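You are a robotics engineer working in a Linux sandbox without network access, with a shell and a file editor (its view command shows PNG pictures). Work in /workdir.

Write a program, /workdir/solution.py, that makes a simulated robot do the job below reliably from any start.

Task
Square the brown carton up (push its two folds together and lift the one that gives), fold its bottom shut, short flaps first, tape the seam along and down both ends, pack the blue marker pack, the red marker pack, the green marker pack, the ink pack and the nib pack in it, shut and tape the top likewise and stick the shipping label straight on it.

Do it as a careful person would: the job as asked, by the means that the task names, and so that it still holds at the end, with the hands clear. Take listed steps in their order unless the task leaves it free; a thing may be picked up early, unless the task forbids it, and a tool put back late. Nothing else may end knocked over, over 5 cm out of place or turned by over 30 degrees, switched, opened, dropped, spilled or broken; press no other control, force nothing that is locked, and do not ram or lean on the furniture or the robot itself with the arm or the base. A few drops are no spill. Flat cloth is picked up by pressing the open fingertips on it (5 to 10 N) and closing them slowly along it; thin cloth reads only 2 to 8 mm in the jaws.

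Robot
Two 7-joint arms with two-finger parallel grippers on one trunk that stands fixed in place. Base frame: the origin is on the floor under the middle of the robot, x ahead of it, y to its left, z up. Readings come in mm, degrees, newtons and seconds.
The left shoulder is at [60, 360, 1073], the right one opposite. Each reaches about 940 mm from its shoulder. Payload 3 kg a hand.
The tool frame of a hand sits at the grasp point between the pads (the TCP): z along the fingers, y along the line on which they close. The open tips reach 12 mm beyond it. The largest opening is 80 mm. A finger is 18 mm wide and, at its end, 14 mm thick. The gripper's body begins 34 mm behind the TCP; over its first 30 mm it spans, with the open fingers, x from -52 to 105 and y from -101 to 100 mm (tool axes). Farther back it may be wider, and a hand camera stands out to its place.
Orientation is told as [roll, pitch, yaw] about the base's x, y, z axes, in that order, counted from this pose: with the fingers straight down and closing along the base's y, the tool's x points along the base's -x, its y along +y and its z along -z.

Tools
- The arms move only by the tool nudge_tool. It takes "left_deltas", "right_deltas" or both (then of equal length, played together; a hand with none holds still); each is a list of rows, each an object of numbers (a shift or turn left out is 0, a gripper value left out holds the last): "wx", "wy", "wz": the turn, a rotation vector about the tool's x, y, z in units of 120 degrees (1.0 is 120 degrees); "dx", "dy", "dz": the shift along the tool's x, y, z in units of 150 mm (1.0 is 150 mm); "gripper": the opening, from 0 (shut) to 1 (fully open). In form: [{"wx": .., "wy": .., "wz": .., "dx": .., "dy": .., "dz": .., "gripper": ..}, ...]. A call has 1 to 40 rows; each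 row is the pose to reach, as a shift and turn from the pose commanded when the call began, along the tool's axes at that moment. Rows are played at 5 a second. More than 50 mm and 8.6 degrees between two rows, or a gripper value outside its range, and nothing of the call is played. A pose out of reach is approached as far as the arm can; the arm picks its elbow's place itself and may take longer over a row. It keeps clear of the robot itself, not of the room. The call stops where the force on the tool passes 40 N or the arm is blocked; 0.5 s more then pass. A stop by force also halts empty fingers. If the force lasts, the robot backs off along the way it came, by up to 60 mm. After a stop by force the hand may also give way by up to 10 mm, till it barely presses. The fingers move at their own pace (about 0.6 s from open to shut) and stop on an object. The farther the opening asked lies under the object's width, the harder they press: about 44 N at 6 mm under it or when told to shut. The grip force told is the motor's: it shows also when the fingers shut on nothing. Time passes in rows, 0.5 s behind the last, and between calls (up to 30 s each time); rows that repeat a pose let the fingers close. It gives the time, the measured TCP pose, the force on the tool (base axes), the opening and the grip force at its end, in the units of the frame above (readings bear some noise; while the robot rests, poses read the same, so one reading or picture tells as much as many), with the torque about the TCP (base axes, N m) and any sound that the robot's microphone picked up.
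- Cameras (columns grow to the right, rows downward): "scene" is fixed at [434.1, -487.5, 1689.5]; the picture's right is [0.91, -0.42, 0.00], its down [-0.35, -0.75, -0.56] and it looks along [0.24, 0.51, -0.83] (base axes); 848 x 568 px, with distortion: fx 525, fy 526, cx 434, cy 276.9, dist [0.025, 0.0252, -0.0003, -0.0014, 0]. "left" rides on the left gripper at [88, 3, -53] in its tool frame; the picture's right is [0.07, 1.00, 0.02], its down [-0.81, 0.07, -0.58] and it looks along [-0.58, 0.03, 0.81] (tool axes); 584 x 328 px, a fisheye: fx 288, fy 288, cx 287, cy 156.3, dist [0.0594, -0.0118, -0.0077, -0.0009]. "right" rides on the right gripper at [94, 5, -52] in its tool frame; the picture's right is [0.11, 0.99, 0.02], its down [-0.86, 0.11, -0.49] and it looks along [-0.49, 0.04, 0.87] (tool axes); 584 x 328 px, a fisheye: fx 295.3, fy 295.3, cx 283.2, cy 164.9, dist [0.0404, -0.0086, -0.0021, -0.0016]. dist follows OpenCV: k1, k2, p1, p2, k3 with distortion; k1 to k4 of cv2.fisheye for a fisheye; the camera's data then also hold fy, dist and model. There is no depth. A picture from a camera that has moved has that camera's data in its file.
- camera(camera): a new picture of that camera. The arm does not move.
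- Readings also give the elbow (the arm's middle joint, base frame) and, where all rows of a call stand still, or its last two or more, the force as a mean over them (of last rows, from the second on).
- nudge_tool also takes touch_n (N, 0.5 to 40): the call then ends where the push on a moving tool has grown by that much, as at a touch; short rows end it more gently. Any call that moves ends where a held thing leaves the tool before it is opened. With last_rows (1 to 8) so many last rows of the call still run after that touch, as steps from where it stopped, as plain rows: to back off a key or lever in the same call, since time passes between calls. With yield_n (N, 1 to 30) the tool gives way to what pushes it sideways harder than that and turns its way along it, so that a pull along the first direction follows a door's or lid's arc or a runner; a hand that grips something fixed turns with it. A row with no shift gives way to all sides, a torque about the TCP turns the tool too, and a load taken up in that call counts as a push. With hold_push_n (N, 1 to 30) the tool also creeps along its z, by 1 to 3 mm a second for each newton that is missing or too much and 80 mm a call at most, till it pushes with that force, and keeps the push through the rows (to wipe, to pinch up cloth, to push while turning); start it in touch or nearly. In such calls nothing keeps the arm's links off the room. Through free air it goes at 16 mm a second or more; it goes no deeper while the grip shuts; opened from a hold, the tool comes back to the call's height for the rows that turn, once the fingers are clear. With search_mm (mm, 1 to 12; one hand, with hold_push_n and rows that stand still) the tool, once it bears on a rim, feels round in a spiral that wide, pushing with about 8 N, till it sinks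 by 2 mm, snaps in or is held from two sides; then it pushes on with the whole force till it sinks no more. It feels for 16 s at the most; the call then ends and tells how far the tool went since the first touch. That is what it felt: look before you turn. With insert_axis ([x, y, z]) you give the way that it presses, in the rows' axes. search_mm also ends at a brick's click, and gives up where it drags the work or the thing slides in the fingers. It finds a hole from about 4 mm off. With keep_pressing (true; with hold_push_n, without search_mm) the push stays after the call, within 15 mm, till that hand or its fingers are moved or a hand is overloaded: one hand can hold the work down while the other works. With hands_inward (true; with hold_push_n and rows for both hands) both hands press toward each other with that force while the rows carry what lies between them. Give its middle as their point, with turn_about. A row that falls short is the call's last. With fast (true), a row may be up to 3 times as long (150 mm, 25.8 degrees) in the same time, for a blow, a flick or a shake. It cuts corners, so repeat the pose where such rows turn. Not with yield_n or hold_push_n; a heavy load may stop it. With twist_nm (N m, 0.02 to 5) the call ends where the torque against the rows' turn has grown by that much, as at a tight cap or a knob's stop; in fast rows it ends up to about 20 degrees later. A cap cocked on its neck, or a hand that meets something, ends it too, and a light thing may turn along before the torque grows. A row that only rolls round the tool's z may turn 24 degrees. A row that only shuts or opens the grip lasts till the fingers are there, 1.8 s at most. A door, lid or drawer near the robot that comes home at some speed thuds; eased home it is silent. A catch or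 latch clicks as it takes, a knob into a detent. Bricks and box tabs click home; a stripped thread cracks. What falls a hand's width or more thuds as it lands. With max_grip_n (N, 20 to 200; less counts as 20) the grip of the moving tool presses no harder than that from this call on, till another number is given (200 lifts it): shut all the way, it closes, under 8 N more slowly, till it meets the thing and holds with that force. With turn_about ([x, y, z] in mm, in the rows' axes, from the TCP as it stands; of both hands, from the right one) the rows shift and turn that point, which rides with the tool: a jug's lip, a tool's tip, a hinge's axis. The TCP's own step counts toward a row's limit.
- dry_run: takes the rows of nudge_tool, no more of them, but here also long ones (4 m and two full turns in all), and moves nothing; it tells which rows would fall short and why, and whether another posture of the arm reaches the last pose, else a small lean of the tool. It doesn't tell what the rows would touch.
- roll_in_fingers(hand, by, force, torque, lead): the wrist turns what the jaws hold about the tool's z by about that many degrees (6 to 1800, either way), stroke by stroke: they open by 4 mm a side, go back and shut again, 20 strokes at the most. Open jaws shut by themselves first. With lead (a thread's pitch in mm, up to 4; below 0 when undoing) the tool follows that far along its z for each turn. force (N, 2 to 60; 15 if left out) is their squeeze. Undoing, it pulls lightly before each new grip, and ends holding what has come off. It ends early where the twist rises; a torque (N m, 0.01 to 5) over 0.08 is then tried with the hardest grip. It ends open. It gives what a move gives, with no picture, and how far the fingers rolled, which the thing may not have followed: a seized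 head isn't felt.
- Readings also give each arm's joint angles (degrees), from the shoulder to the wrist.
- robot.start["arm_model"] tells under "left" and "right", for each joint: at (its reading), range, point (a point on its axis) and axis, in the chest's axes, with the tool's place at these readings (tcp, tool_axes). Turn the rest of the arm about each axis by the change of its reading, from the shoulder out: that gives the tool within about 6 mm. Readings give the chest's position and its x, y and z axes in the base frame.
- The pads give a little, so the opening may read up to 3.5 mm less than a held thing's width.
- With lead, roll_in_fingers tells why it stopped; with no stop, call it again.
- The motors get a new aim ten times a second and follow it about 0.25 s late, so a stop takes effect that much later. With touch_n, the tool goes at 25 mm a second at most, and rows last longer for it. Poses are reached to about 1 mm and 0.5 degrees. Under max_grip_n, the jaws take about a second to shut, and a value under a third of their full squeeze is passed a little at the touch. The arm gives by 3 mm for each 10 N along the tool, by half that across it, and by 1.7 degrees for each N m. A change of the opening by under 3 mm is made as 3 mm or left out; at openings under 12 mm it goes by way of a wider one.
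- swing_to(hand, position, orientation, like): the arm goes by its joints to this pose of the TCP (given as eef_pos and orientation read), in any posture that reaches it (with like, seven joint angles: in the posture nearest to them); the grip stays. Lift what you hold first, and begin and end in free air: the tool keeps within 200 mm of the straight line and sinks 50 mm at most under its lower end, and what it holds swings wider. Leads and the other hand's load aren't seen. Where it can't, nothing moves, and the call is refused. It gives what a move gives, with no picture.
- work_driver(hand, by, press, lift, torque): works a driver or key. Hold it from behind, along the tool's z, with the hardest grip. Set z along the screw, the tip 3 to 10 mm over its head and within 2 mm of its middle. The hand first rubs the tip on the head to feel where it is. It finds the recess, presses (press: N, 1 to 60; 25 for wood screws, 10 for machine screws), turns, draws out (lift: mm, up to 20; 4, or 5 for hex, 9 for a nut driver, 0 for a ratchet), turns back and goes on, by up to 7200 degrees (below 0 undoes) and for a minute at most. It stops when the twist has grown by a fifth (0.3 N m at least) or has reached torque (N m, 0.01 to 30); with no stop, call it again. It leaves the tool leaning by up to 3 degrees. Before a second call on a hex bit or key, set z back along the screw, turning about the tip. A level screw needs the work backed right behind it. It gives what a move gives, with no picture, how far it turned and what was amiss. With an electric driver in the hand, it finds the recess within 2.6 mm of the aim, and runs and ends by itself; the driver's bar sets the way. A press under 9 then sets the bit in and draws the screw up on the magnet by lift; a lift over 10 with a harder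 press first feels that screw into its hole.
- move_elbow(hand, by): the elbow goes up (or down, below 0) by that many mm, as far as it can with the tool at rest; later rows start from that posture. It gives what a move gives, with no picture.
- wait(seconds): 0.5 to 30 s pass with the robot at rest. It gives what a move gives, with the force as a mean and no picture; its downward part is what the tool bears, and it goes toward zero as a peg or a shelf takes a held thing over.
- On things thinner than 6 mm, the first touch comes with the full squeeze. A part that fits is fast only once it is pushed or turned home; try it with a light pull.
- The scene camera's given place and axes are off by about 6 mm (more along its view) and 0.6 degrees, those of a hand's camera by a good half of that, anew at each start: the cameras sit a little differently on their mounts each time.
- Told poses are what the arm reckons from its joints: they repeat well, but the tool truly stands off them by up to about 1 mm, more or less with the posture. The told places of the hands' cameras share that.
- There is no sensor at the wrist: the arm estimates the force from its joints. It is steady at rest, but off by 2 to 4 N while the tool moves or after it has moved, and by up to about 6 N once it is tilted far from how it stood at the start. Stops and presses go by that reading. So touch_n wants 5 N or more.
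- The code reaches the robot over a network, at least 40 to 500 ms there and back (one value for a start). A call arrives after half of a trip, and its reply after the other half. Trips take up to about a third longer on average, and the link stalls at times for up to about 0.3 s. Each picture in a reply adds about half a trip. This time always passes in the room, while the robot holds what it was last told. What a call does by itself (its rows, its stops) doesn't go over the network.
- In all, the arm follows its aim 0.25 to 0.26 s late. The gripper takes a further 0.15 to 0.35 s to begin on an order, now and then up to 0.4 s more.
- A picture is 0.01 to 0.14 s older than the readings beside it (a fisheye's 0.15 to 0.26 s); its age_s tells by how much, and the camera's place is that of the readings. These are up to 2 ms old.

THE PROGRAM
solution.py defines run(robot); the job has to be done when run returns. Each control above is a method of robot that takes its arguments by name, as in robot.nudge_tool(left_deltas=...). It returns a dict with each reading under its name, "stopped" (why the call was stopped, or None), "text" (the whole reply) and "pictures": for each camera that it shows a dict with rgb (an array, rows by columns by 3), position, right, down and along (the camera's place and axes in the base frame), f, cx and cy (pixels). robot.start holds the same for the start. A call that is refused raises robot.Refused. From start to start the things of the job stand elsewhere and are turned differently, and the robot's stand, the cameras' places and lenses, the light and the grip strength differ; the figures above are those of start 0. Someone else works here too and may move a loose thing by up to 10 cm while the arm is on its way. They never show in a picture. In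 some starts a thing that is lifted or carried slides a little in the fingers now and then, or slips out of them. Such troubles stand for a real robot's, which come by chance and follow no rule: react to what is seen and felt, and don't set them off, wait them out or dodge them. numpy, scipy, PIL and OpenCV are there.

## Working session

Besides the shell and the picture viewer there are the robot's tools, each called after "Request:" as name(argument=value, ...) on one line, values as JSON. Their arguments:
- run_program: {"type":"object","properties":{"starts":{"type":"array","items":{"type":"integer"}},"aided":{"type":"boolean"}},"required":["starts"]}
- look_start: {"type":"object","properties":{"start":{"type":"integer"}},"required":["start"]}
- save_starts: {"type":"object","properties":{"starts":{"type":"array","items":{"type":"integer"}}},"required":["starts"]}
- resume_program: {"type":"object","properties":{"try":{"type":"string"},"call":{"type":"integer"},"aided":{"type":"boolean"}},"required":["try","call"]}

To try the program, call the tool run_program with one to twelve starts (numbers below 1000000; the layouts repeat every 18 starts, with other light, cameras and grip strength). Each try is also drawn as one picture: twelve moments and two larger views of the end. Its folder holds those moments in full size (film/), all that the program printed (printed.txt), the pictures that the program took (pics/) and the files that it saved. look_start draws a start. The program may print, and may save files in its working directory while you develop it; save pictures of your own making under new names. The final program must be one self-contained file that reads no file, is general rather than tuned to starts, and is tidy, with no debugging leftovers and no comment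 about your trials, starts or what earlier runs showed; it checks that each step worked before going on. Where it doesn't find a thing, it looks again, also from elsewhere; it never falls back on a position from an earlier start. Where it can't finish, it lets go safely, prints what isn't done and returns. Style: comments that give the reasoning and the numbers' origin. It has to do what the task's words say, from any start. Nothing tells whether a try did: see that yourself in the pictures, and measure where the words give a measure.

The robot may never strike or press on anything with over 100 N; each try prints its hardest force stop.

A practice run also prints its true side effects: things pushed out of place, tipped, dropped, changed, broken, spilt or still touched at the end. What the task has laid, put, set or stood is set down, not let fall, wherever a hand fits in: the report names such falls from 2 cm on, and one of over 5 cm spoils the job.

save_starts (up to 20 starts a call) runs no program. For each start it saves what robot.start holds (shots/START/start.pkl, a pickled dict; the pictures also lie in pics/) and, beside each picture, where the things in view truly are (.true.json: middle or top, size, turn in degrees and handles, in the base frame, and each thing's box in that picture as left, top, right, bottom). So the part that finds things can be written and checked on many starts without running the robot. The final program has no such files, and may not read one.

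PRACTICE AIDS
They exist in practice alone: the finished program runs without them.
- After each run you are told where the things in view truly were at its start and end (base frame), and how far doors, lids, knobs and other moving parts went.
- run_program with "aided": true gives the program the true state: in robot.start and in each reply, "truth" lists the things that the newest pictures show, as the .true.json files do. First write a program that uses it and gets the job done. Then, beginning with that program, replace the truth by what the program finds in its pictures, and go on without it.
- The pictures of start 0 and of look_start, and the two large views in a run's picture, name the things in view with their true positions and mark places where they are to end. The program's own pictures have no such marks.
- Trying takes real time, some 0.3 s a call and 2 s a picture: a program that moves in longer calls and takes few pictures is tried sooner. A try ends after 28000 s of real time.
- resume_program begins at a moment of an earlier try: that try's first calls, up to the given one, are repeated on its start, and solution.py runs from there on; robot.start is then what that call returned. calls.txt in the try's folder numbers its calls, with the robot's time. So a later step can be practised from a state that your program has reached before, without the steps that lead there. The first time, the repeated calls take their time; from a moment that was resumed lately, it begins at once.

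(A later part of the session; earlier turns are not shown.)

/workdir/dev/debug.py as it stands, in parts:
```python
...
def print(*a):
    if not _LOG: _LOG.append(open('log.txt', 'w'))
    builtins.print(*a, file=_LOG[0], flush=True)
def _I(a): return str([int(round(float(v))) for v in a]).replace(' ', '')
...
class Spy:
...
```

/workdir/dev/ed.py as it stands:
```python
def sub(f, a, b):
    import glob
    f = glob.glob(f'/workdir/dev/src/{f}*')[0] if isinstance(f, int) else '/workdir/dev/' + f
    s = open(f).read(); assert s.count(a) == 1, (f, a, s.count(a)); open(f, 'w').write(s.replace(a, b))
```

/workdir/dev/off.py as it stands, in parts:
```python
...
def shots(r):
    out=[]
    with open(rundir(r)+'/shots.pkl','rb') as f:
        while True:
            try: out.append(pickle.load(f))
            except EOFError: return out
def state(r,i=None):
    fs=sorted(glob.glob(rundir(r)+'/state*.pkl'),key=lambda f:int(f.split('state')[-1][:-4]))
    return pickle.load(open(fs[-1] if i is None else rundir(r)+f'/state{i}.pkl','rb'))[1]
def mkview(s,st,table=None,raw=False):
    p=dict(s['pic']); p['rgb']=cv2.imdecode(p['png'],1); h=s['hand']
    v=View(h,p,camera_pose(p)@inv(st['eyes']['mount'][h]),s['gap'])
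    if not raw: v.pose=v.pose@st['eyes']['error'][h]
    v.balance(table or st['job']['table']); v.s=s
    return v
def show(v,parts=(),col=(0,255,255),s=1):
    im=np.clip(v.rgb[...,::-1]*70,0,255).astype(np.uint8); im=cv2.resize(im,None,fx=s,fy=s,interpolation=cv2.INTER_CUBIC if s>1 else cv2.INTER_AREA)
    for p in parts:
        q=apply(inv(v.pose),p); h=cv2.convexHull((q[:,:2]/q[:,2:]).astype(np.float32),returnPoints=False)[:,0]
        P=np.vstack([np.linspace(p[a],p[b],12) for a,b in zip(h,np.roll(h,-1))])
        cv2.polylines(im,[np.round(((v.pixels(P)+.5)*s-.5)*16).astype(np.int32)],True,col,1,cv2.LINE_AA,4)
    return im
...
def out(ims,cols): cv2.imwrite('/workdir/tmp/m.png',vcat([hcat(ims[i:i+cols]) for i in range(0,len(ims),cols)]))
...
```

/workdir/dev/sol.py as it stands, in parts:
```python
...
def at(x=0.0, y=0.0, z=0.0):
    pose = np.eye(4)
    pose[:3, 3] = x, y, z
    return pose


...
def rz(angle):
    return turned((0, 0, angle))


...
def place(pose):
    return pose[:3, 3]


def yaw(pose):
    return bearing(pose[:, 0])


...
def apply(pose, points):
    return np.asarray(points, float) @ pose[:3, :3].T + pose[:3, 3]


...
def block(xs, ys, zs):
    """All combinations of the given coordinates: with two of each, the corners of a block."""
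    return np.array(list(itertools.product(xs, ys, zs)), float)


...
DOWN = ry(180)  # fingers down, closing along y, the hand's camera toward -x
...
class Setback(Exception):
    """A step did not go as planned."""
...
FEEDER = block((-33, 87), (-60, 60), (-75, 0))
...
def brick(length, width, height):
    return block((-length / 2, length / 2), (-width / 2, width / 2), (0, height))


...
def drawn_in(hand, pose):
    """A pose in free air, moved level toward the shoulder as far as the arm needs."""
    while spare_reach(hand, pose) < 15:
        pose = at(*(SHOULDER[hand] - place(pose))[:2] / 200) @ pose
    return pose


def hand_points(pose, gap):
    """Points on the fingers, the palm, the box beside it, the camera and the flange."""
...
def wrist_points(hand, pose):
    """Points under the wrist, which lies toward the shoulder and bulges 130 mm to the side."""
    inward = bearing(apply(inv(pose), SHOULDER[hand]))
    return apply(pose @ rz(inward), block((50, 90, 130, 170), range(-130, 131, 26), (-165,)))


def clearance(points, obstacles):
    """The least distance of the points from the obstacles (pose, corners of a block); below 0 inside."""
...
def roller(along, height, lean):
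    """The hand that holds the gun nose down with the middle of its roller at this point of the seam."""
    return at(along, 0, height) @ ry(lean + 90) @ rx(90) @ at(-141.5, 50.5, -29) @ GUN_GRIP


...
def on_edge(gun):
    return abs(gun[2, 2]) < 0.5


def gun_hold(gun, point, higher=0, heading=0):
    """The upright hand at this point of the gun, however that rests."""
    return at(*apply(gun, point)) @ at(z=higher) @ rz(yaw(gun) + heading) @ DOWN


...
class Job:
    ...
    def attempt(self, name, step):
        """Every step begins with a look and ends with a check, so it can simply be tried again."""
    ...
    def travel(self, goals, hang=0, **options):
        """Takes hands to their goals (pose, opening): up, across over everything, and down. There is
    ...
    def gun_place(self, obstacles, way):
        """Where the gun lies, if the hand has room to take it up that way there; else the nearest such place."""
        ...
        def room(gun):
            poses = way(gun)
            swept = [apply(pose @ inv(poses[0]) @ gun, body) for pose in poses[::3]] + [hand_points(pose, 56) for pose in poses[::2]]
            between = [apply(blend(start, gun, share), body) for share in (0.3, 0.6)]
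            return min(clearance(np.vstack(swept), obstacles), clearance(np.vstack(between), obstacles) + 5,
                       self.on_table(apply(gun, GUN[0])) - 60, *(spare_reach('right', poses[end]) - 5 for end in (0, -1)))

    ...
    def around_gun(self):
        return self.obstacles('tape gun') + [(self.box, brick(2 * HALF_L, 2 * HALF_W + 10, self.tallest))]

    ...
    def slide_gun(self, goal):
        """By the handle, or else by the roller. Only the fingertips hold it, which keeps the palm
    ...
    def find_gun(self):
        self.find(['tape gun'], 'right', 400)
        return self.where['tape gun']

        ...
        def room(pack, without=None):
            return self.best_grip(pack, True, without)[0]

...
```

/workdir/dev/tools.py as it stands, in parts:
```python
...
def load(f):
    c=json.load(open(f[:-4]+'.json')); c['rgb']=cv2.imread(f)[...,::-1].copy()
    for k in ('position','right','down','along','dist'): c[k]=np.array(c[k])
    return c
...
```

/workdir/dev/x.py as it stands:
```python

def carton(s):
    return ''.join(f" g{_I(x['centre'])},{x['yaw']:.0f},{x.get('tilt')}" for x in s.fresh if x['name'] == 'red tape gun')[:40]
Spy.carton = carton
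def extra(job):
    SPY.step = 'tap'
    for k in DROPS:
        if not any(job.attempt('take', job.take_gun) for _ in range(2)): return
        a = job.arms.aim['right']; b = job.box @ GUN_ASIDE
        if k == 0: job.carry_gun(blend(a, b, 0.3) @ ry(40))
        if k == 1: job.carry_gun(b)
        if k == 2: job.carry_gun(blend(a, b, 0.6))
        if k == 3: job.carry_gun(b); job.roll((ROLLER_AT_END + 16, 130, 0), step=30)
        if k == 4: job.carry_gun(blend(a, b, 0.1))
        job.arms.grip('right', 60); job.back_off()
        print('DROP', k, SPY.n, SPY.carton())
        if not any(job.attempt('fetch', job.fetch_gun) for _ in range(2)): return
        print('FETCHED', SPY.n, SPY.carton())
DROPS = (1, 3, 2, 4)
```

```bash
cd /workdir; python3 -c "
import json
for f in ['shots/9/pics/000_scene.true.json']:
    d=json.load(open(f))
    for t in (d if isinstance(d,list) else d.get('things',d)):
        print(t if any(k in str(t) for k in ('label','feed','dispens','gun')) else '', end='\n' if any(k in str(t) for k in ('label','feed','dispens','gun')) else '')
"; ls runs/096_start135/pics | tail -4; cat dev/off.py | head -50
```

```text
{'name': 'shipping label', 'centre': [777.0, -445.0, 825.0], 'size': [76.0, 114.0, 0.0], 'yaw': -103.0, 'tilt': 0, 'foot_top_z': [824.0, 826.0], 'box': [656, 62, 699, 102]}
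{'name': 'red tape gun', 'centre': [739.0, -280.0, 779.0], 'size': [307.0, 125.0, 58.0], 'yaw': 22.0, 'tilt': 0, 'foot_top_z': [750.0, 808.0], 'handles': [[659.0, -331.0, 779.0]], 'box': [535, 95, 714, 188]}
269_right.json
269_right.png
273_right.json
273_right.png
"""offline helpers: views of a run"""
import sys; sys.path.insert(0,'/workdir/dev')
from sol import *
import pickle, glob, json, time
from tools import hcat, vcat
np.set_printoptions(precision=1, suppress=True, linewidth=200)
def rundir(r):
    r, _, sn = str(r).partition('.'); return glob.glob(f'/workdir/runs/{int(r):03d}_start{sn or chr(42)}')[0]
def shots(r):
    out=[]
    with open(rundir(r)+'/shots.pkl','rb') as f:
        while True:
            try: out.append(pickle.load(f))
            except EOFError: return out
def state(r,i=None):
    fs=sorted(glob.glob(rundir(r)+'/state*.pkl'),key=lambda f:int(f.split('state')[-1][:-4]))
    return pickle.load(open(fs[-1] if i is None else rundir(r)+f'/state{i}.pkl','rb'))[1]
def mkview(s,st,table=None,raw=False):
    p=dict(s['pic']); p['rgb']=cv2.imdecode(p['png'],1); h=s['hand']
    v=View(h,p,camera_pose(p)@inv(st['eyes']['mount'][h]),s['gap'])
    if not raw: v.pose=v.pose@st['eyes']['error'][h]
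    v.balance(table or st['job']['table']); v.s=s
    return v
def show(v,parts=(),col=(0,255,255),s=1):
    im=np.clip(v.rgb[...,::-1]*70,0,255).astype(np.uint8); im=cv2.resize(im,None,fx=s,fy=s,interpolation=cv2.INTER_CUBIC if s>1 else cv2.INTER_AREA)
    for p in parts:
        q=apply(inv(v.pose),p); h=cv2.convexHull((q[:,:2]/q[:,2:]).astype(np.float32),returnPoints=False)[:,0]
        P=np.vstack([np.linspace(p[a],p[b],12) for a,b in zip(h,np.roll(h,-1))])
        cv2.polylines(im,[np.round(((v.pixels(P)+.5)*s-.5)*16).astype(np.int32)],True,col,1,cv2.LINE_AA,4)
    return im
def ev(v,c,s=1): return cv2.resize(cv2.cvtColor(((v.evidence(c)+1)*127).astype(np.uint8),cv2.COLOR_GRAY2BGR),None,fx=s,fy=s,interpolation=cv2.INTER_AREA)
def out(ims,cols): cv2.imwrite('/workdir/tmp/m.png',vcat([hcat(ims[i:i+cols]) for i in range(0,len(ims),cols)]))
class FakeRobot:
    start=pickle.load(open('/workdir/shots/6/start.pkl','rb'))
```

```bash
cd /workdir/dev; cat > ../tmp/a.py <<'E'
import sys; sys.path.insert(0,'/workdir/dev')
from off import *
st=state('84.135',6); S=shots(96)[-2:]
J=st['job']; lab=J['where']['label']; print(place(lab),yaw(lab),J['table'], place(J['box']))
pose=at(820,-350,J['table']+87)@rz(155)@DOWN
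print(clearance(hand_points(pose,56),[(lab,FEEDER)]), clearance(wrist_points('right',pose),[(J['box'],brick(224,164,251))]),clearance(hand_points(pose,56),[(J['box'],brick(224,164,251))]))
print(apply(pose,[(110,0,-48),(0,101,-34),(0,-101,-34)]))
ims=[]
for s in S:
    v=mkview(s,st); ims.append(show(v,[apply(lab,FEEDER),apply(pose,block((-20,20),(-101,101),(-34,))),apply(pose,block((75,110),(-12,12),(-48,)))],s=1.4))
out(ims,1)
E
python3 ../tmp/a.py
```

```text
[ 776.5 -445.2  824.7] -13.177310959766993 750.8047330056233 [680.  -20.  750.8]
1.1070913170277663 92.49045800041124 144.97236729193392
[[ 919.7 -396.5  885.8]
 [ 777.3 -441.5  871.8]
 [ 862.7 -258.5  871.8]]
```

View /workdir/tmp/m.png

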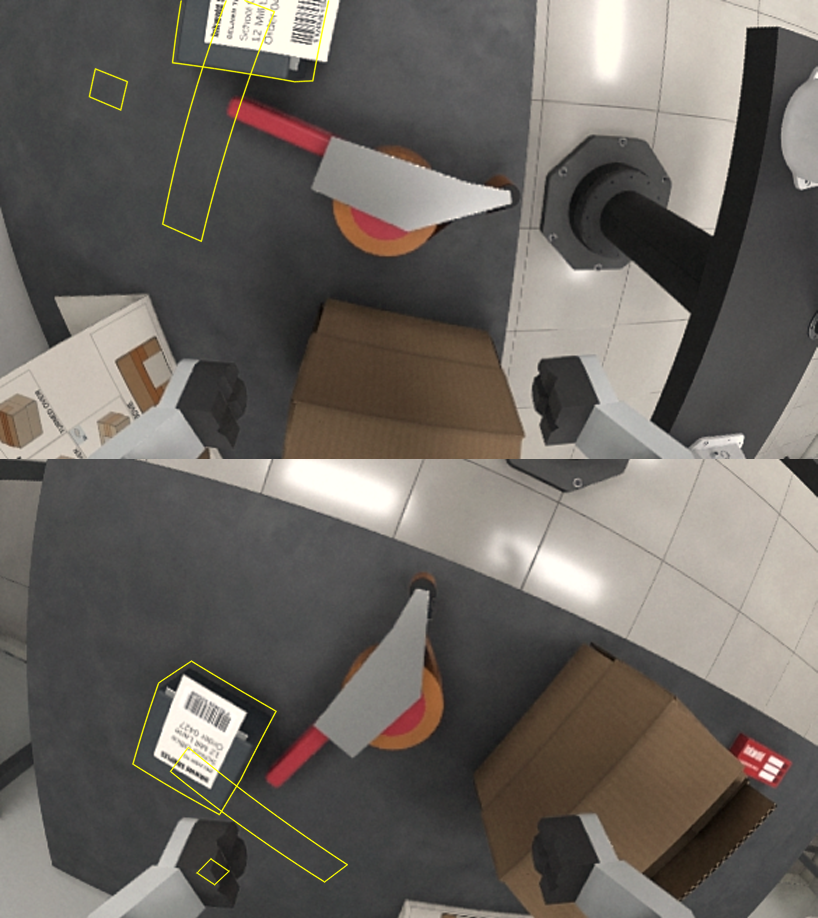

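```bash
cd /workdir/dev; cat > ../tmp/e.py <<'E'
import sys; sys.path.insert(0,'/workdir/dev')
from ed import sub
sub(50, '''    def gun_place(self, obstacles, way):''', '''    def gun_place(self, obstacles, way, enough=6):''')
sub(50, '''        if room(start) > 6:
            return start''', '''        if room(start) > enough:
            return start''')
sub(50, '''        """Gets the gun to where it can be taken up."""
        goal = self.gun_place(self.around_gun(), way)
        if goal is not self.where['tape gun']:
            self.slide_gun(goal)
            self.find_gun()
        return self.where['tape gun']
''', '''        """Gets the gun to where it can be taken up."""
        for enough in (6, 3, 0, 0):
            goal = self.gun_place(self.around_gun(), way, enough)
            if goal is self.where['tape gun']:
                return goal
            self.slide_gun(goal)
            self.find_gun()
        raise Setback('there is no room to take the tape gun up')
''')
sub(50, '''        self.travel({'right': (drawn_in('right', at(z=50) @ grip), opening)})
''', '''        self.travel({'right': (drawn_in('right', at(z=80) @ grip), opening)})  # from the feeder's height on, slowly
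''')
sub(50, "((145, -50, 29), 22)", "((136, -48, 29), 22)")
E
python3 ../tmp/e.py; python3 build.py from=84.135:6 last=6 x=x.py stop=1
```

```text
resume 084_start135 call 134
```

Request:
resume_program(try="084_start135", call=134, aided=true)

```text
start 135: the program ran to its end; ended at 411 s after 88 calls; force stops 0; side effects: none; picture: runs/097_start135/film.png
truly, at the start (base frame, mm): brown carton middle [740.0, 90.0, 752.0], turned -98.0 degrees; marker pack middle [784.0, 337.0, 761.0], turned 95.0 degrees; brown carton inside top [696.0, 96.0, 828.0], turned -98.0 degrees; marker pack middle [607.0, 333.0, 761.0], turned 88.0 degrees; marker pack middle [702.0, 336.0, 761.0], turned -83.0 degrees; ink pack middle [881.0, 258.0, 770.0], turned -89.0 degrees; nib pack middle [921.0, 356.0, 770.0], turned -112.0 degrees; shipping label middle [777.0, -445.0, 825.0], turned -103.0 degrees; brown carton right bottom flap middle [631.0, -82.0, 754.0], turned to -0.0 degrees (shut 90.0, open 0.0); brown carton back bottom flap middle [632.0, -46.0, 761.0], turned to 0.0 degrees (shut 90.0, open 0.0); brown carton back wall middle [720.0, -58.0, 761.0], turned to 178.0 degrees (shut 90.0, open 0.0); red tape gun middle [739.0, -280.0, 779.0], turned 22.0 degrees; brown carton left bottom flap middle [660.0, 136.0, 758.0], turned to 0.0 degrees (shut 90.0, open 0.0); brown carton front bottom flap middle [652.0, 102.0, 752.0], turned to 0.0 degrees (shut 90.0, open 0.0); brown carton back top flap middle [808.0, -70.0, 761.0], turned to 0.0 degrees (shut 90.0, open 0.0); brown carton left wall middle [745.0, 125.0, 758.0], turned to 2.0 degrees (shut 90.0, open 0.0)
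truly, at the end (base frame, mm): brown carton middle [659.0, -91.0, 876.0], turned -15.0 degrees; marker pack middle [784.0, 337.0, 761.0], turned 95.0 degrees; marker pack middle [607.0, 333.0, 761.0], turned 88.0 degrees; marker pack middle [702.0, 336.0, 761.0], turned -83.0 degrees; ink pack middle [881.0, 258.0, 770.0], turned -89.0 degrees; nib pack middle [921.0, 356.0, 770.0], turned -112.0 degrees; shipping label middle [777.0, -445.0, 825.0], turned -103.0 degrees; brown carton front bottom flap middle [666.0, -66.0, 956.0], turned to 41.0 degrees (shut 90.0, open 0.0)
truly, parts that move: brown carton right bottom flap turns from 90 (shut) to 0 (open) degrees: -0 at the start, -0 to 86 on the way, 86 at the end; brown carton back bottom flap turns from 90 (shut) to 0 (open) degrees: 0 at the start, 0 to 32.6 on the way, 32.6 at the end; brown carton back wall turns from 90 (shut) to 0 (open) degrees: 178 at the start, 90.8 to 178 on the way, 90.8 at the end; brown carton left bottom flap turns from 90 (shut) to 0 (open) degrees: 0 at the start, 0 to 86.8 on the way, 86.8 at the end; brown carton front bottom flap turns from 90 (shut) to 0 (open) degrees: 0 at the start, 0 to 41 on the way, 41 at the end; brown carton back top flap turns from 90 (shut) to 0 (open) degrees: 0 at the start, 0 to 1.3 on the way, 1.3 at the end; brown carton left wall turns from 90 (shut) to 0 (open) degrees: 2 at the start, 2 to 89.2 on the way, 89.2 at the end; brown carton right wall turns from 90 (shut) to 0 (open) degrees: 89.2 at the start, 89.2 to 89.2 on the way, 89.2 at the end
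```

```bash
cd /workdir; cut -c1-200 runs/097_start135/log.txt | tail -20
```

```text
== end call=134 t=260 real=0 lab[204,-385,74,2,0,73,75]
  box: [681,-17,-16] moved [0,3,-1] [42,35] m0.93 err [1.1,0.4,-0.2,-0.5]  
  tape gun: [739,-281,21] m0.94 find err [-0.3,-1.0,0.8,-0.5]
  tape gun: [719,-266,11] m0.95 find err [-0.1,-0.6,0.8,0.4]
DROP 1 179 
  tape gun: [858,-290,164] m-0.35 find err [2.9,2.0,70.7,0.0]
  tape gun: [858,-295,164] m-0.26 find err [1.6,-1.4,68.7,0.6]
fetch: the fingers missed the tape gun
  tape gun: [884,-304,163] m-0.29 find err [1.9,-0.5,69.7,0.3]
  NOTE 217 ['slide_gun:1198', 'clear_gun:1212'] stopped in row 10 (right hand): the held thing left the tool; the commanded pose is now the measured one
fetch: the arm stopped (stopped in row 10 (right hand): the held thing left the tool; the commanded pose is now the measured one)
```

View /workdir/runs/097_start135/film.png

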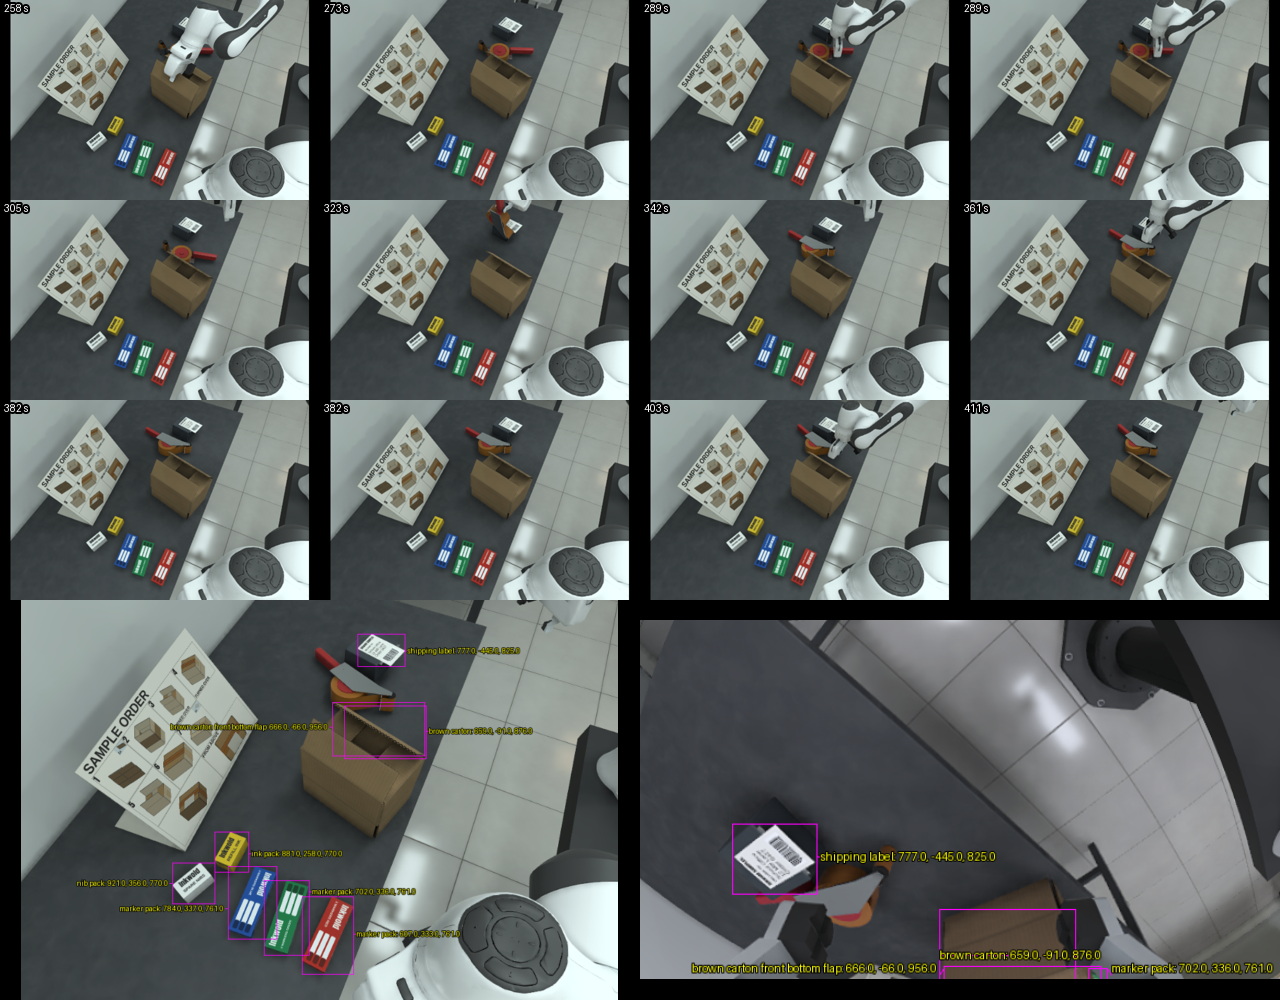

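```bash
cd /workdir/dev; cat > ../tmp/e.py <<'E'
import sys; sys.path.insert(0,'/workdir/dev')
from ed import sub
sub(50, '''        """By the handle, or else by the roller. Only the fingertips hold it, which keeps the palm
        higher than the label's feeder."""''', '''        """By the handle, or else by the nose, a wedge that points 21 degrees aside. Only the
        fingertips hold it, which keeps the palm higher than the label's feeder."""''')
sub(50, '''        holds = [[gun_hold(gun, point, 0 if on_edge(gun) else higher, heading) for gun in (start, goal)]
                 for point, higher in (((-50, -17, 29), 18), ((-130, -17, 29), 18), ((136, -48, 29), 22))]
''', '''        holds = [[gun_hold(gun @ spot, (0, 0, 29), 0 if on_edge(gun) else 18, heading) for gun in (start, goal)]
                 for spot in (at(-50, -17), at(-130, -17), at(144, -51) @ rz(-21))]
''')
E
python3 ../tmp/e.py; sed -i "s/job.fetch_gun) for _ in range(2)/job.fetch_gun) for _ in range(3)/" x.py; python3 build.py from=84.135:6 last=6 x=x.py stop=1
```

```text
resume 084_start135 call 134
```

Request:
resume_program(try="084_start135", call=134, aided=true)

```text
start 135: the program ran to its end; ended at 461 s after 113 calls; force stops 3, the hardest at 41 N; side effects: none; picture: runs/098_start135/film.png
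truly, at the start (base frame, mm): brown carton middle [740.0, 90.0, 752.0], turned -98.0 degrees; marker pack middle [784.0, 337.0, 761.0], turned 95.0 degrees; brown carton inside top [696.0, 96.0, 828.0], turned -98.0 degrees; marker pack middle [607.0, 333.0, 761.0], turned 88.0 degrees; marker pack middle [702.0, 336.0, 761.0], turned -83.0 degrees; ink pack middle [881.0, 258.0, 770.0], turned -89.0 degrees; nib pack middle [921.0, 356.0, 770.0], turned -112.0 degrees; shipping label middle [777.0, -445.0, 825.0], turned -103.0 degrees; brown carton right bottom flap middle [631.0, -82.0, 754.0], turned to -0.0 degrees (shut 90.0, open 0.0); brown carton back bottom flap middle [632.0, -46.0, 761.0], turned to 0.0 degrees (shut 90.0, open 0.0); brown carton back wall middle [720.0, -58.0, 761.0], turned to 178.0 degrees (shut 90.0, open 0.0); red tape gun middle [739.0, -280.0, 779.0], turned 22.0 degrees; brown carton left bottom flap middle [660.0, 136.0, 758.0], turned to 0.0 degrees (shut 90.0, open 0.0); brown carton front bottom flap middle [652.0, 102.0, 752.0], turned to 0.0 degrees (shut 90.0, open 0.0); brown carton back top flap middle [808.0, -70.0, 761.0], turned to 0.0 degrees (shut 90.0, open 0.0); brown carton left wall middle [745.0, 125.0, 758.0], turned to 2.0 degrees (shut 90.0, open 0.0)
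truly, at the end (base frame, mm): brown carton middle [659.0, -91.0, 876.0], turned -15.0 degrees; marker pack middle [784.0, 337.0, 761.0], turned 95.0 degrees; marker pack middle [607.0, 333.0, 761.0], turned 88.0 degrees; marker pack middle [702.0, 336.0, 761.0], turned -83.0 degrees; ink pack middle [881.0, 258.0, 770.0], turned -89.0 degrees; nib pack middle [921.0, 356.0, 770.0], turned -112.0 degrees; shipping label middle [777.0, -445.0, 825.0], turned -103.0 degrees; red tape gun middle [690.0, -280.0, 778.0], turned 151.0 degrees; brown carton front bottom flap middle [666.0, -66.0, 956.0], turned to 41.0 degrees (shut 90.0, open 0.0)
truly, parts that move: brown carton right bottom flap turns from 90 (shut) to 0 (open) degrees: -0 at the start, -0 to 86 on the way, 86 at the end; brown carton back bottom flap turns from 90 (shut) to 0 (open) degrees: 0 at the start, 0 to 32.6 on the way, 32.6 at the end; brown carton back wall turns from 90 (shut) to 0 (open) degrees: 178 at the start, 90.8 to 178 on the way, 90.8 at the end; brown carton left bottom flap turns from 90 (shut) to 0 (open) degrees: 0 at the start, 0 to 86.8 on the way, 86.8 at the end; brown carton front bottom flap turns from 90 (shut) to 0 (open) degrees: 0 at the start, 0 to 41 on the way, 41 at the end; brown carton back top flap turns from 90 (shut) to 0 (open) degrees: 0 at the start, 0 to 1.3 on the way, 1.3 at the end; brown carton left wall turns from 90 (shut) to 0 (open) degrees: 2 at the start, 2 to 89.2 on the way, 89.2 at the end; brown carton right wall turns from 90 (shut) to 0 (open) degrees: 89.2 at the start, 89.2 to 89.2 on the way, 89.2 at the end
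```

```bash
cd /workdir; cut -c1-200 runs/098_start135/log.txt | tail -50
```

```text
== end call=134 t=260 real=0 lab[204,-385,74,2,0,73,75]
  box: [681,-18,-16] moved [0,2,-1] [42,34] m0.93 err [1.5,-0.5,-0.2,-0.5]  
  tape gun: [739,-282,21] m0.94 find err [0.1,-1.7,0.8,-0.8]
  tape gun: [719,-267,11] m0.95 find err [0.0,-1.1,0.8,-0.4]
DROP 1 179 
  tape gun: [825,-319,140] m-0.36 find err [3.0,-1.0,69.7,-0.7]
  tape gun: [825,-319,140] m-0.29 find err [2.5,-1.0,69.7,-0.7]
  tape gun: [702,-237,152] m-0.34 find err [1.4,-1.1,68.7,0.2]
  NOTE 212 ['grip_gun:1182', 'slide_gun:1197'] stopped in row 10 (right hand): the force on the tool passed its limit at 41 N (the readings are from after the stop); the commanded pose is now the m
fetch: the arm stopped (stopped in row 10 (right hand): the force on the tool passed its limit at 41 N (the readings are from after the stop); the commanded pose is now the measured one)
  tape gun: [699,-253,151] m-0.33 find err [2.5,-0.8,70.7,-0.5]
  NOTE 227 ['grip_gun:1182', 'slide_gun:1197'] stopped in row 10 (right hand): the force on the tool passed its limit at 40 N (the readings are from after the stop); the commanded pose is now the m
fetch: the arm stopped (stopped in row 10 (right hand): the force on the tool passed its limit at 40 N (the readings are from after the stop); the commanded pose is now the measured one)
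  tape gun: [696,-266,151] m-0.33 find err [2.9,0.6,70.7,-0.2]
  NOTE 242 ['grip_gun:1182', 'slide_gun:1197'] stopped in row 10 (right hand): the force on the tool passed its limit at 41 N (the readings are from after the stop); the commanded pose is now the m
fetch: the arm stopped (stopped in row 10 (right hand): the force on the tool passed its limit at 41 N (the readings are from after the stop); the commanded pose is now the measured one)
```

```bash
cd /workdir/dev; sed -i 's/for spot in (at(-50, -17), at(-130, -17)/for spot in (at(-68, -17), at(-130, -17)/' src/50_job.py; python3 build.py from=84.135:6 last=6 x=x.py stop=1
```

```text
resume 084_start135 call 134
```

Request:
resume_program(try="084_start135", call=134, aided=true)

```text
start 135: the program ran to its end; ended at 474 s after 138 calls; force stops 0; side effects: none; picture: runs/099_start135/film.png
truly, at the start (base frame, mm): brown carton middle [740.0, 90.0, 752.0], turned -98.0 degrees; marker pack middle [784.0, 337.0, 761.0], turned 95.0 degrees; brown carton inside top [696.0, 96.0, 828.0], turned -98.0 degrees; marker pack middle [607.0, 333.0, 761.0], turned 88.0 degrees; marker pack middle [702.0, 336.0, 761.0], turned -83.0 degrees; ink pack middle [881.0, 258.0, 770.0], turned -89.0 degrees; nib pack middle [921.0, 356.0, 770.0], turned -112.0 degrees; shipping label middle [777.0, -445.0, 825.0], turned -103.0 degrees; brown carton right bottom flap middle [631.0, -82.0, 754.0], turned to -0.0 degrees (shut 90.0, open 0.0); brown carton back bottom flap middle [632.0, -46.0, 761.0], turned to 0.0 degrees (shut 90.0, open 0.0); brown carton back wall middle [720.0, -58.0, 761.0], turned to 178.0 degrees (shut 90.0, open 0.0); red tape gun middle [739.0, -280.0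, 779.0], turned 22.0 degrees; brown carton left bottom flap middle [660.0, 136.0, 758.0], turned to 0.0 degrees (shut 90.0, open 0.0); brown carton front bottom flap middle [652.0, 102.0, 752.0], turned to 0.0 degrees (shut 90.0, open 0.0); brown carton back top flap middle [808.0, -70.0, 761.0], turned to 0.0 degrees (shut 90.0, open 0.0); brown carton left wall middle [745.0, 125.0, 758.0], turned to 2.0 degrees (shut 90.0, open 0.0)
truly, at the end (base frame, mm): brown carton middle [659.0, -91.0, 876.0], turned -15.0 degrees; marker pack middle [784.0, 337.0, 761.0], turned 95.0 degrees; marker pack middle [607.0, 333.0, 761.0], turned 88.0 degrees; marker pack middle [702.0, 336.0, 761.0], turned -83.0 degrees; ink pack middle [881.0, 258.0, 770.0], turned -89.0 degrees; nib pack middle [921.0, 356.0, 770.0], turned -112.0 degrees; shipping label middle [777.0, -445.0, 825.0], turned -103.0 degrees; brown carton front bottom flap middle [666.0, -66.0, 956.0], turned to 41.0 degrees (shut 90.0, open 0.0)
truly, parts that move: brown carton right bottom flap turns from 90 (shut) to 0 (open) degrees: -0 at the start, -0 to 86 on the way, 86 at the end; brown carton back bottom flap turns from 90 (shut) to 0 (open) degrees: 0 at the start, 0 to 32.6 on the way, 32.6 at the end; brown carton back wall turns from 90 (shut) to 0 (open) degrees: 178 at the start, 90.8 to 178 on the way, 90.8 at the end; brown carton left bottom flap turns from 90 (shut) to 0 (open) degrees: 0 at the start, 0 to 86.8 on the way, 86.8 at the end; brown carton front bottom flap turns from 90 (shut) to 0 (open) degrees: 0 at the start, 0 to 41 on the way, 41 at the end; brown carton back top flap turns from 90 (shut) to 0 (open) degrees: 0 at the start, 0 to 1.3 on the way, 1.3 at the end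; brown carton left wall turns from 90 (shut) to 0 (open) degrees: 2 at the start, 2 to 89.2 on the way, 89.2 at the end; brown carton right wall turns from 90 (shut) to 0 (open) degrees: 89.2 at the start, 89.2 to 89.2 on the way, 89.2 at the end
```

```bash
cd /workdir; cut -c1-200 runs/099_start135/log.txt | tail -50
```

```text
== end call=134 t=260 real=0 lab[204,-385,74,2,0,73,75]
  box: [681,-18,-16] moved [0,3,-1] [42,34] m0.93 err [1.5,-0.4,-0.2,-0.6]  
  tape gun: [739,-281,22] m0.94 find err [-0.2,-1.0,0.8,-0.5]
  tape gun: [718,-266,11] m0.95 find err [-0.9,-0.6,0.8,-0.6]
DROP 1 179 
fetch: the tape gun is not to be found
fetch: the tape gun is not to be found
fetch: the tape gun is not to be found
```

```bash
cd /workdir/dev; cat > ../tmp/a.py <<'E'
import sys; sys.path.insert(0,'/workdir/dev')
from off import *
st=state('84.135',6); S=shots(99)
print(len(S))
out([show(mkview(s,st),s=0.9) for s in S[6:8]+S[10:12]],2)
E
python3 ../tmp/a.py
```

```text
30
```

View /workdir/tmp/m.png

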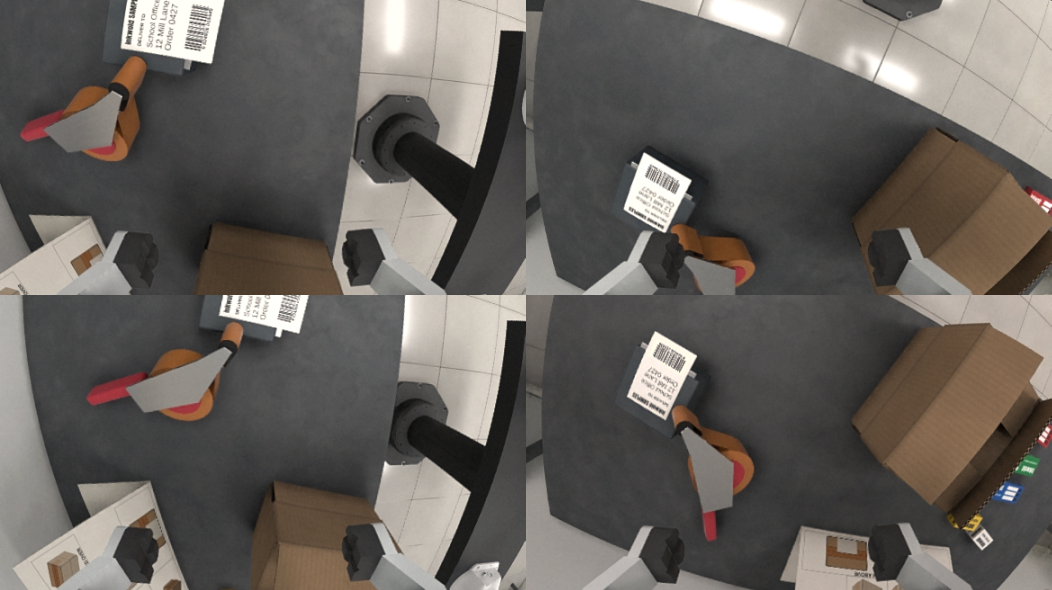

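```bash
cd /workdir/dev; cp x.py x_drop.py; cat > x.py <<'E'

def carton(s):
    return ''.join(f" g{_I(x['centre'])},{x['yaw']:.0f},{x.get('tilt')}" for x in s.fresh if x['name'] == 'red tape gun')[:40]
Spy.carton = carton
def extra(job):
    SPY.step = 'tap'
    job.gun_home = job.where['tape gun']
    if not any(job.attempt('fetch', job.fetch_gun) for _ in range(2)): return
    print('FETCHED', SPY.n, SPY.carton())
E
python3 build.py from=84.135:6 last=6 x=x.py stop=1
```

```text
resume 084_start135 call 134
```

Request:
resume_program(try="098_start135", call=179, aided=true)

```text
start 135: the program ran to its end; ended at 469 s after 66 calls; force stops 0; side effects: none; picture: runs/100_start135/film.png
truly, at the start (base frame, mm): brown carton middle [740.0, 90.0, 752.0], turned -98.0 degrees; marker pack middle [784.0, 337.0, 761.0], turned 95.0 degrees; brown carton inside top [696.0, 96.0, 828.0], turned -98.0 degrees; marker pack middle [607.0, 333.0, 761.0], turned 88.0 degrees; marker pack middle [702.0, 336.0, 761.0], turned -83.0 degrees; ink pack middle [881.0, 258.0, 770.0], turned -89.0 degrees; nib pack middle [921.0, 356.0, 770.0], turned -112.0 degrees; shipping label middle [777.0, -445.0, 825.0], turned -103.0 degrees; brown carton right bottom flap middle [631.0, -82.0, 754.0], turned to -0.0 degrees (shut 90.0, open 0.0); brown carton back bottom flap middle [632.0, -46.0, 761.0], turned to 0.0 degrees (shut 90.0, open 0.0); brown carton back wall middle [720.0, -58.0, 761.0], turned to 178.0 degrees (shut 90.0, open 0.0); red tape gun middle [739.0, -280.0, 779.0], turned 22.0 degrees; brown carton left bottom flap middle [660.0, 136.0, 758.0], turned to 0.0 degrees (shut 90.0, open 0.0); brown carton front bottom flap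 middle [652.0, 102.0, 752.0], turned to 0.0 degrees (shut 90.0, open 0.0); brown carton back top flap middle [808.0, -70.0, 761.0], turned to 0.0 degrees (shut 90.0, open 0.0); brown carton left wall middle [745.0, 125.0, 758.0], turned to 2.0 degrees (shut 90.0, open 0.0)
truly, at the end (base frame, mm): brown carton middle [659.0, -91.0, 876.0], turned -15.0 degrees; marker pack middle [784.0, 337.0, 761.0], turned 95.0 degrees; brown carton inside top [679.0, -17.0, 921.0], turned -15.0 degrees; marker pack middle [607.0, 333.0, 761.0], turned 88.0 degrees; marker pack middle [702.0, 336.0, 761.0], turned -83.0 degrees; ink pack middle [881.0, 258.0, 770.0], turned -89.0 degrees; nib pack middle [921.0, 356.0, 770.0], turned -112.0 degrees; shipping label middle [777.0, -445.0, 825.0], turned -103.0 degrees; brown carton front bottom flap middle [666.0, -66.0, 956.0], turned to 41.0 degrees (shut 90.0, open 0.0); red tape gun middle [748.0, -275.0, 779.0], turned 22.0 degrees; brown carton right bottom flap middle [751.0, -36.0, 926.0], turned to 86.0 degrees (shut 90.0, open 0.0); label feeder middle [802.0, -451.0, 787.0], turned -103.0 degrees; brown carton left bottom flap middle [609.0, 2.0, 925.0], turned to 86.8 degrees (shut 90.0, open 0.0); brown carton front top flap middle [659.0, -90.0, 788.0], turned to 0.7 degrees (shut 90.0, open 0.0); brown carton back bottom flap middle [696.0, 37.0, 959.0], turned to 32.6 degrees (shut 90.0, open 0.0); brown carton left wall middle [572.0, 13.0, 876.0], turned to 89.2 degrees (shut 90.0, open 0.0)
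truly, parts that move: brown carton right bottom flap turns from 90 (shut) to 0 (open) degrees: -0 at the start, -0 to 86 on the way, 86 at the end; brown carton back bottom flap turns from 90 (shut) to 0 (open) degrees: 0 at the start, 0 to 32.6 on the way, 32.6 at the end; brown carton back wall turns from 90 (shut) to 0 (open) degrees: 178 at the start, 90.8 to 178 on the way, 90.8 at the end; brown carton left bottom flap turns from 90 (shut) to 0 (open) degrees: 0 at the start, 0 to 86.8 on the way, 86.8 at the end; brown carton front bottom flap turns from 90 (shut) to 0 (open) degrees: 0 at the start, 0 to 41 on the way, 41 at the end; brown carton back top flap turns from 90 (shut) to 0 (open) degrees: 0 at the start, 0 to 1.3 on the way, 1.3 at the end; brown carton left wall turns from 90 (shut) to 0 (open) degrees: 2 at the start, 2 to 89.2 on the way, 89.2 at the end; brown carton right wall turns from 90 (shut) to 0 (open) degrees: 89.2 at the start, 89.2 to 89.2 on the way, 89.2 at the end
```

```bash
cd /workdir; cut -c1-200 runs/100_start135/log.txt | tail -50
```

```text
== end call=134 t=260 real=0 lab[204,-385,74,2,0,73,75]
  tape gun: [825,-319,140] m-0.34 find err [2.9,-0.8,69.7,-1.3]
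  tape gun: [824,-319,140] m-0.28 find err [1.6,-0.7,69.7,-0.8]
  tape gun: [724,-236,151] m-0.33 find err [2.6,-1.0,69.7,-0.7]
  tape gun: [705,-239,170] m-0.34 find err [3.1,2.8,71.7,-0.7]
  tape gun: [747,-276,22] m0.95 find err [-0.7,-0.8,0.8,-0.4]
FETCHED 200  g[748,-275,779],22,0
```

```bash
cd /workdir; grep -H DROP runs/09[2-5]_start135/log.txt | cut -c1-120; for r in 092 093; do tail -3 runs/${r}_start135/trace.txt | cut -c1-170; done; grep -n "g\[" runs/092_start135/trace.txt | awk '{print $1,$2,$NF}' | uniq -f2 | tail -8
```

```text
runs/093_start135/log.txt:DROP 1 179 
runs/095_start135/log.txt:DROP 1 179 
174  R[599,-302,280] e[-0.0,-0.2,0.1] F[-1,1,-1] g60.1 T[-0.2,0.3,0.1] q[-7,64,0,45,46,156,40] g[647,-356,814],172,90
175 let_go:815<back_off:779 R[599,-302,280] e[-0.0,-0.2,-0.0] F[-1,1,-1] g68.0 T[-0.2,0.2,0.1] q[-7,64,0,45,46,156,40] g[647,-356,814],172,90
176 let_go:816<back_off:779 R[645,-322,279] e[-32.8,14.3,0.7] F[-1,1,-1] g68.0 T[-0.1,0.3,0.1] q[-10,78,9,23,54,160,57] g[647,-356,814],172,90 !!  right hand out of reach
208 look:825<look_twice:834 cam right
209 travel:801<grip_gun:1166 R[815,-297,323] swing e[-0.1,-0.5,-0.2] F[-2,-2,0] t5.0 q[-8,46,25,52,-18,84,-37] g[976,-261,799],-167,90
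210 travel:805<grip_gun:1166 R[929,-288,101] e[-77.1,-5.5,147.2] F[0,0,0] g56.1 T[-0.0,0.0,0.2] q[0,67,21,24,-19,90,-40] g[976,-261,799],-167,90 !!  right hand out of rea
20:154 grip_gun:1166<slide_gun:1180 G[10,1,-10][12,1,-23]
21:155 slide_gun:1181<clear_gun:1193 G[10,1,-9][12,0,-23]
22:156 let_go:815<slide_gun:1182 g[719,-265,779],11,0
37:171 grip_gun:1166<take_gun:1229 G[1,1,-1][1,1,-1]
38:172 take_gun:1231 G[2,1,-2][2,1,-3]
39:173 carry_gun:1236 G[2,1,-2][2,0,-1]
40:174 R[599,-302,280] g[647,-356,814],172,90
42:176 let_go:816<back_off:779 degrees)
```

```bash
cd /workdir/dev; sed -i "s/    job.gun_home = job.where\['tape gun'\]/    job.gun_home = job.where['tape gun']; job.back_off()/" x.py; python3 build.py from=84.135:6 last=6 x=x.py stop=1
```

```text
resume 084_start135 call 134
```

Request:
resume_program(try="092_start135", call=174, aided=true)

```text
start 135: the program ran to its end; ended at 399 s after 49 calls; force stops 0; side effects: none; picture: runs/101_start135/film.png
truly, at the start (base frame, mm): brown carton middle [740.0, 90.0, 752.0], turned -98.0 degrees; marker pack middle [784.0, 337.0, 761.0], turned 95.0 degrees; brown carton inside top [696.0, 96.0, 828.0], turned -98.0 degrees; marker pack middle [607.0, 333.0, 761.0], turned 88.0 degrees; marker pack middle [702.0, 336.0, 761.0], turned -83.0 degrees; ink pack middle [881.0, 258.0, 770.0], turned -89.0 degrees; nib pack middle [921.0, 356.0, 770.0], turned -112.0 degrees; shipping label middle [777.0, -445.0, 825.0], turned -103.0 degrees; brown carton right bottom flap middle [631.0, -82.0, 754.0], turned to -0.0 degrees (shut 90.0, open 0.0); brown carton back bottom flap middle [632.0, -46.0, 761.0], turned to 0.0 degrees (shut 90.0, open 0.0); brown carton back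 wall middle [720.0, -58.0, 761.0], turned to 178.0 degrees (shut 90.0, open 0.0); red tape gun middle [739.0, -280.0, 779.0], turned 22.0 degrees; brown carton left bottom flap middle [660.0, 136.0, 758.0], turned to 0.0 degrees (shut 90.0, open 0.0); brown carton front bottom flap middle [652.0, 102.0, 752.0], turned to 0.0 degrees (shut 90.0, open 0.0); brown carton back top flap middle [808.0, -70.0, 761.0], turned to 0.0 degrees (shut 90.0, open 0.0); brown carton left wall middle [745.0, 125.0, 758.0], turned to 2.0 degrees (shut 90.0, open 0.0)
truly, at the end (base frame, mm): brown carton middle [659.0, -91.0, 876.0], turned -15.0 degrees; marker pack middle [784.0, 337.0, 761.0], turned 95.0 degrees; marker pack middle [607.0, 333.0, 761.0], turned 88.0 degrees; marker pack middle [702.0, 336.0, 761.0], turned -83.0 degrees; ink pack middle [881.0, 258.0, 770.0], turned -89.0 degrees; nib pack middle [921.0, 356.0, 770.0], turned -112.0 degrees; shipping label middle [777.0, -445.0, 825.0], turned -103.0 degrees; red tape gun middle [647.0, -356.0, 814.0], turned 172.0 degrees; brown carton front bottom flap middle [666.0, -66.0, 956.0], turned to 41.0 degrees (shut 90.0, open 0.0)
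truly, parts that move: brown carton right bottom flap turns from 90 (shut) to 0 (open) degrees: -0 at the start, -0 to 86 on the way, 86 at the end; brown carton back bottom flap turns from 90 (shut) to 0 (open) degrees: 0 at the start, 0 to 32.6 on the way, 32.6 at the end; brown carton back wall turns from 90 (shut) to 0 (open) degrees: 178 at the start, 90.8 to 178 on the way, 90.8 at the end; brown carton left bottom flap turns from 90 (shut) to 0 (open) degrees: 0 at the start, 0 to 86.8 on the way, 86.8 at the end; brown carton front bottom flap turns from 90 (shut) to 0 (open) degrees: 0 at the start, 0 to 41 on the way, 41 at the end; brown carton back top flap turns from 90 (shut) to 0 (open) degrees: 0 at the start, 0 to 1.3 on the way, 1.3 at the end; brown carton left wall turns from 90 (shut) to 0 (open) degrees: 2 at the start, 2 to 89.2 on the way, 89.2 at the end; brown carton right wall turns from 90 (shut) to 0 (open) degrees: 89.2 at the start, 89.2 to 89.2 on the way, 89.2 at the end
```

Request:
resume_program(try="093_start135", call=179, aided=true)

```text
start 135: the program ran to its end; ended at 428 s after 55 calls; force stops 0; side effects: none; picture: runs/102_start135/film.png
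truly, at the start (base frame, mm): brown carton middle [740.0, 90.0, 752.0], turned -98.0 degrees; marker pack middle [784.0, 337.0, 761.0], turned 95.0 degrees; brown carton inside top [696.0, 96.0, 828.0], turned -98.0 degrees; marker pack middle [607.0, 333.0, 761.0], turned 88.0 degrees; marker pack middle [702.0, 336.0, 761.0], turned -83.0 degrees; ink pack middle [881.0, 258.0, 770.0], turned -89.0 degrees; nib pack middle [921.0, 356.0, 770.0], turned -112.0 degrees; shipping label middle [777.0, -445.0, 825.0], turned -103.0 degrees; brown carton right bottom flap middle [631.0, -82.0, 754.0], turned to -0.0 degrees (shut 90.0, open 0.0); brown carton back bottom flap middle [632.0, -46.0, 761.0], turned to 0.0 degrees (shut 90.0, open 0.0); brown carton back wall middle [720.0, -58.0, 761.0], turned to 178.0 degrees (shut 90.0, open 0.0); red tape gun middle [739.0, -280.0, 779.0], turned 22.0 degrees; brown carton left bottom flap middle [660.0, 136.0, 758.0], turned to 0.0 degrees (shut 90.0, open 0.0); brown carton front bottom flap middle [652.0, 102.0, 752.0], turned to 0.0 degrees (shut 90.0, open 0.0); brown carton back top flap middle [808.0, -70.0, 761.0], turned to 0.0 degrees (shut 90.0, open 0.0); brown carton left wall middle [745.0, 125.0, 758.0], turned to 2.0 degrees (shut 90.0, open 0.0)
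truly, at the end (base frame, mm): brown carton middle [659.0, -91.0, 876.0], turned -15.0 degrees; marker pack middle [784.0, 337.0, 761.0], turned 95.0 degrees; brown carton inside top [679.0, -17.0, 921.0], turned -15.0 degrees; marker pack middle [607.0, 333.0, 761.0], turned 88.0 degrees; marker pack middle [702.0, 336.0, 761.0], turned -83.0 degrees; ink pack middle [881.0, 258.0, 770.0], turned -89.0 degrees; nib pack middle [921.0, 356.0, 770.0], turned -112.0 degrees; shipping label middle [777.0, -445.0, 825.0], turned -103.0 degrees; brown carton front bottom flap middle [666.0, -66.0, 956.0], turned to 41.0 degrees (shut 90.0, open 0.0); red tape gun middle [735.0, -323.0, 779.0], turned 4.0 degrees; brown carton right bottom flap middle [751.0, -36.0, 926.0], turned to 86.0 degrees (shut 90.0, open 0.0); label feeder middle [802.0, -451.0, 787.0], turned -103.0 degrees; brown carton left bottom flap middle [609.0, 2.0, 925.0], turned to 86.8 degrees (shut 90.0, open 0.0); brown carton front top flap middle [659.0, -90.0, 788.0], turned to 0.7 degrees (shut 90.0, open 0.0); brown carton back bottom flap middle [696.0, 37.0, 959.0], turned to 32.6 degrees (shut 90.0, open 0.0); brown carton left wall middle [572.0, 13.0, 876.0], turned to 89.2 degrees (shut 90.0, open 0.0)
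truly, parts that move: brown carton right bottom flap turns from 90 (shut) to 0 (open) degrees: -0 at the start, -0 to 86 on the way, 86 at the end; brown carton back bottom flap turns from 90 (shut) to 0 (open) degrees: 0 at the start, 0 to 32.6 on the way, 32.6 at the end; brown carton back wall turns from 90 (shut) to 0 (open) degrees: 178 at the start, 90.8 to 178 on the way, 90.8 at the end; brown carton left bottom flap turns from 90 (shut) to 0 (open) degrees: 0 at the start, 0 to 86.8 on the way, 86.8 at the end; brown carton front bottom flap turns from 90 (shut) to 0 (open) degrees: 0 at the start, 0 to 41 on the way, 41 at the end; brown carton back top flap turns from 90 (shut) to 0 (open) degrees: 0 at the start, 0 to 1.3 on the way, 1.3 at the end; brown carton left wall turns from 90 (shut) to 0 (open) degrees: 2 at the start, 2 to 89.2 on the way, 89.2 at the end; brown carton right wall turns from 90 (shut) to 0 (open) degrees: 89.2 at the start, 89.2 to 89.2 on the way, 89.2 at the end
```

```bash
cd /workdir; cut -c1-200 runs/10[12]_start135/log.txt | tail -50
```

```text
== end call=134 t=260 real=0 lab[204,-385,74,2,0,73,75] g[647,-356,814],172,90
  NOTE 136 ['let_go:830', '<lambda>:792'] right hand out of reach, approached as far as the arm can: row 2 (row 2: the arm is stretched; short by 10.0 mm and 0.0 degrees)
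  tape gun: [642,-382,175] m0.87 find err [-4.6,-25.7,50.8,3.1]
  tape gun: [644,-322,-176] m0.67 find err [-3.4,33.9,53.8,12.0]
fetch: the fingers missed the tape gun
  tape gun: [644,-324,179] m0.73 find err [-2.8,32.5,53.8,6.7]
fetch: the fingers missed the tape gun
== end call=134 t=260 real=0 lab[204,-385,74,2,0,73,75]
  tape gun: [969,-233,-167] m0.5 find err [-6.8,27.7,113.8,0.1]
  tape gun: [970,-233,-167] m0.61 find err [-6.2,27.8,113.8,0.2]
  tape gun: [869,-235,-167] m0.65 find err [-6.0,27.4,113.8,0.3]
  REFUSED 175 swing_to ['travel:813', 'tip_gun:1241', 'fetch_gun:1252'] it found no way there; nothing moved
  tape gun: [734,-324,4] m0.95 find err [-1.1,-0.7,0.8,-0.5]
FETCHED 188  g[735,-323,779],4,0
```

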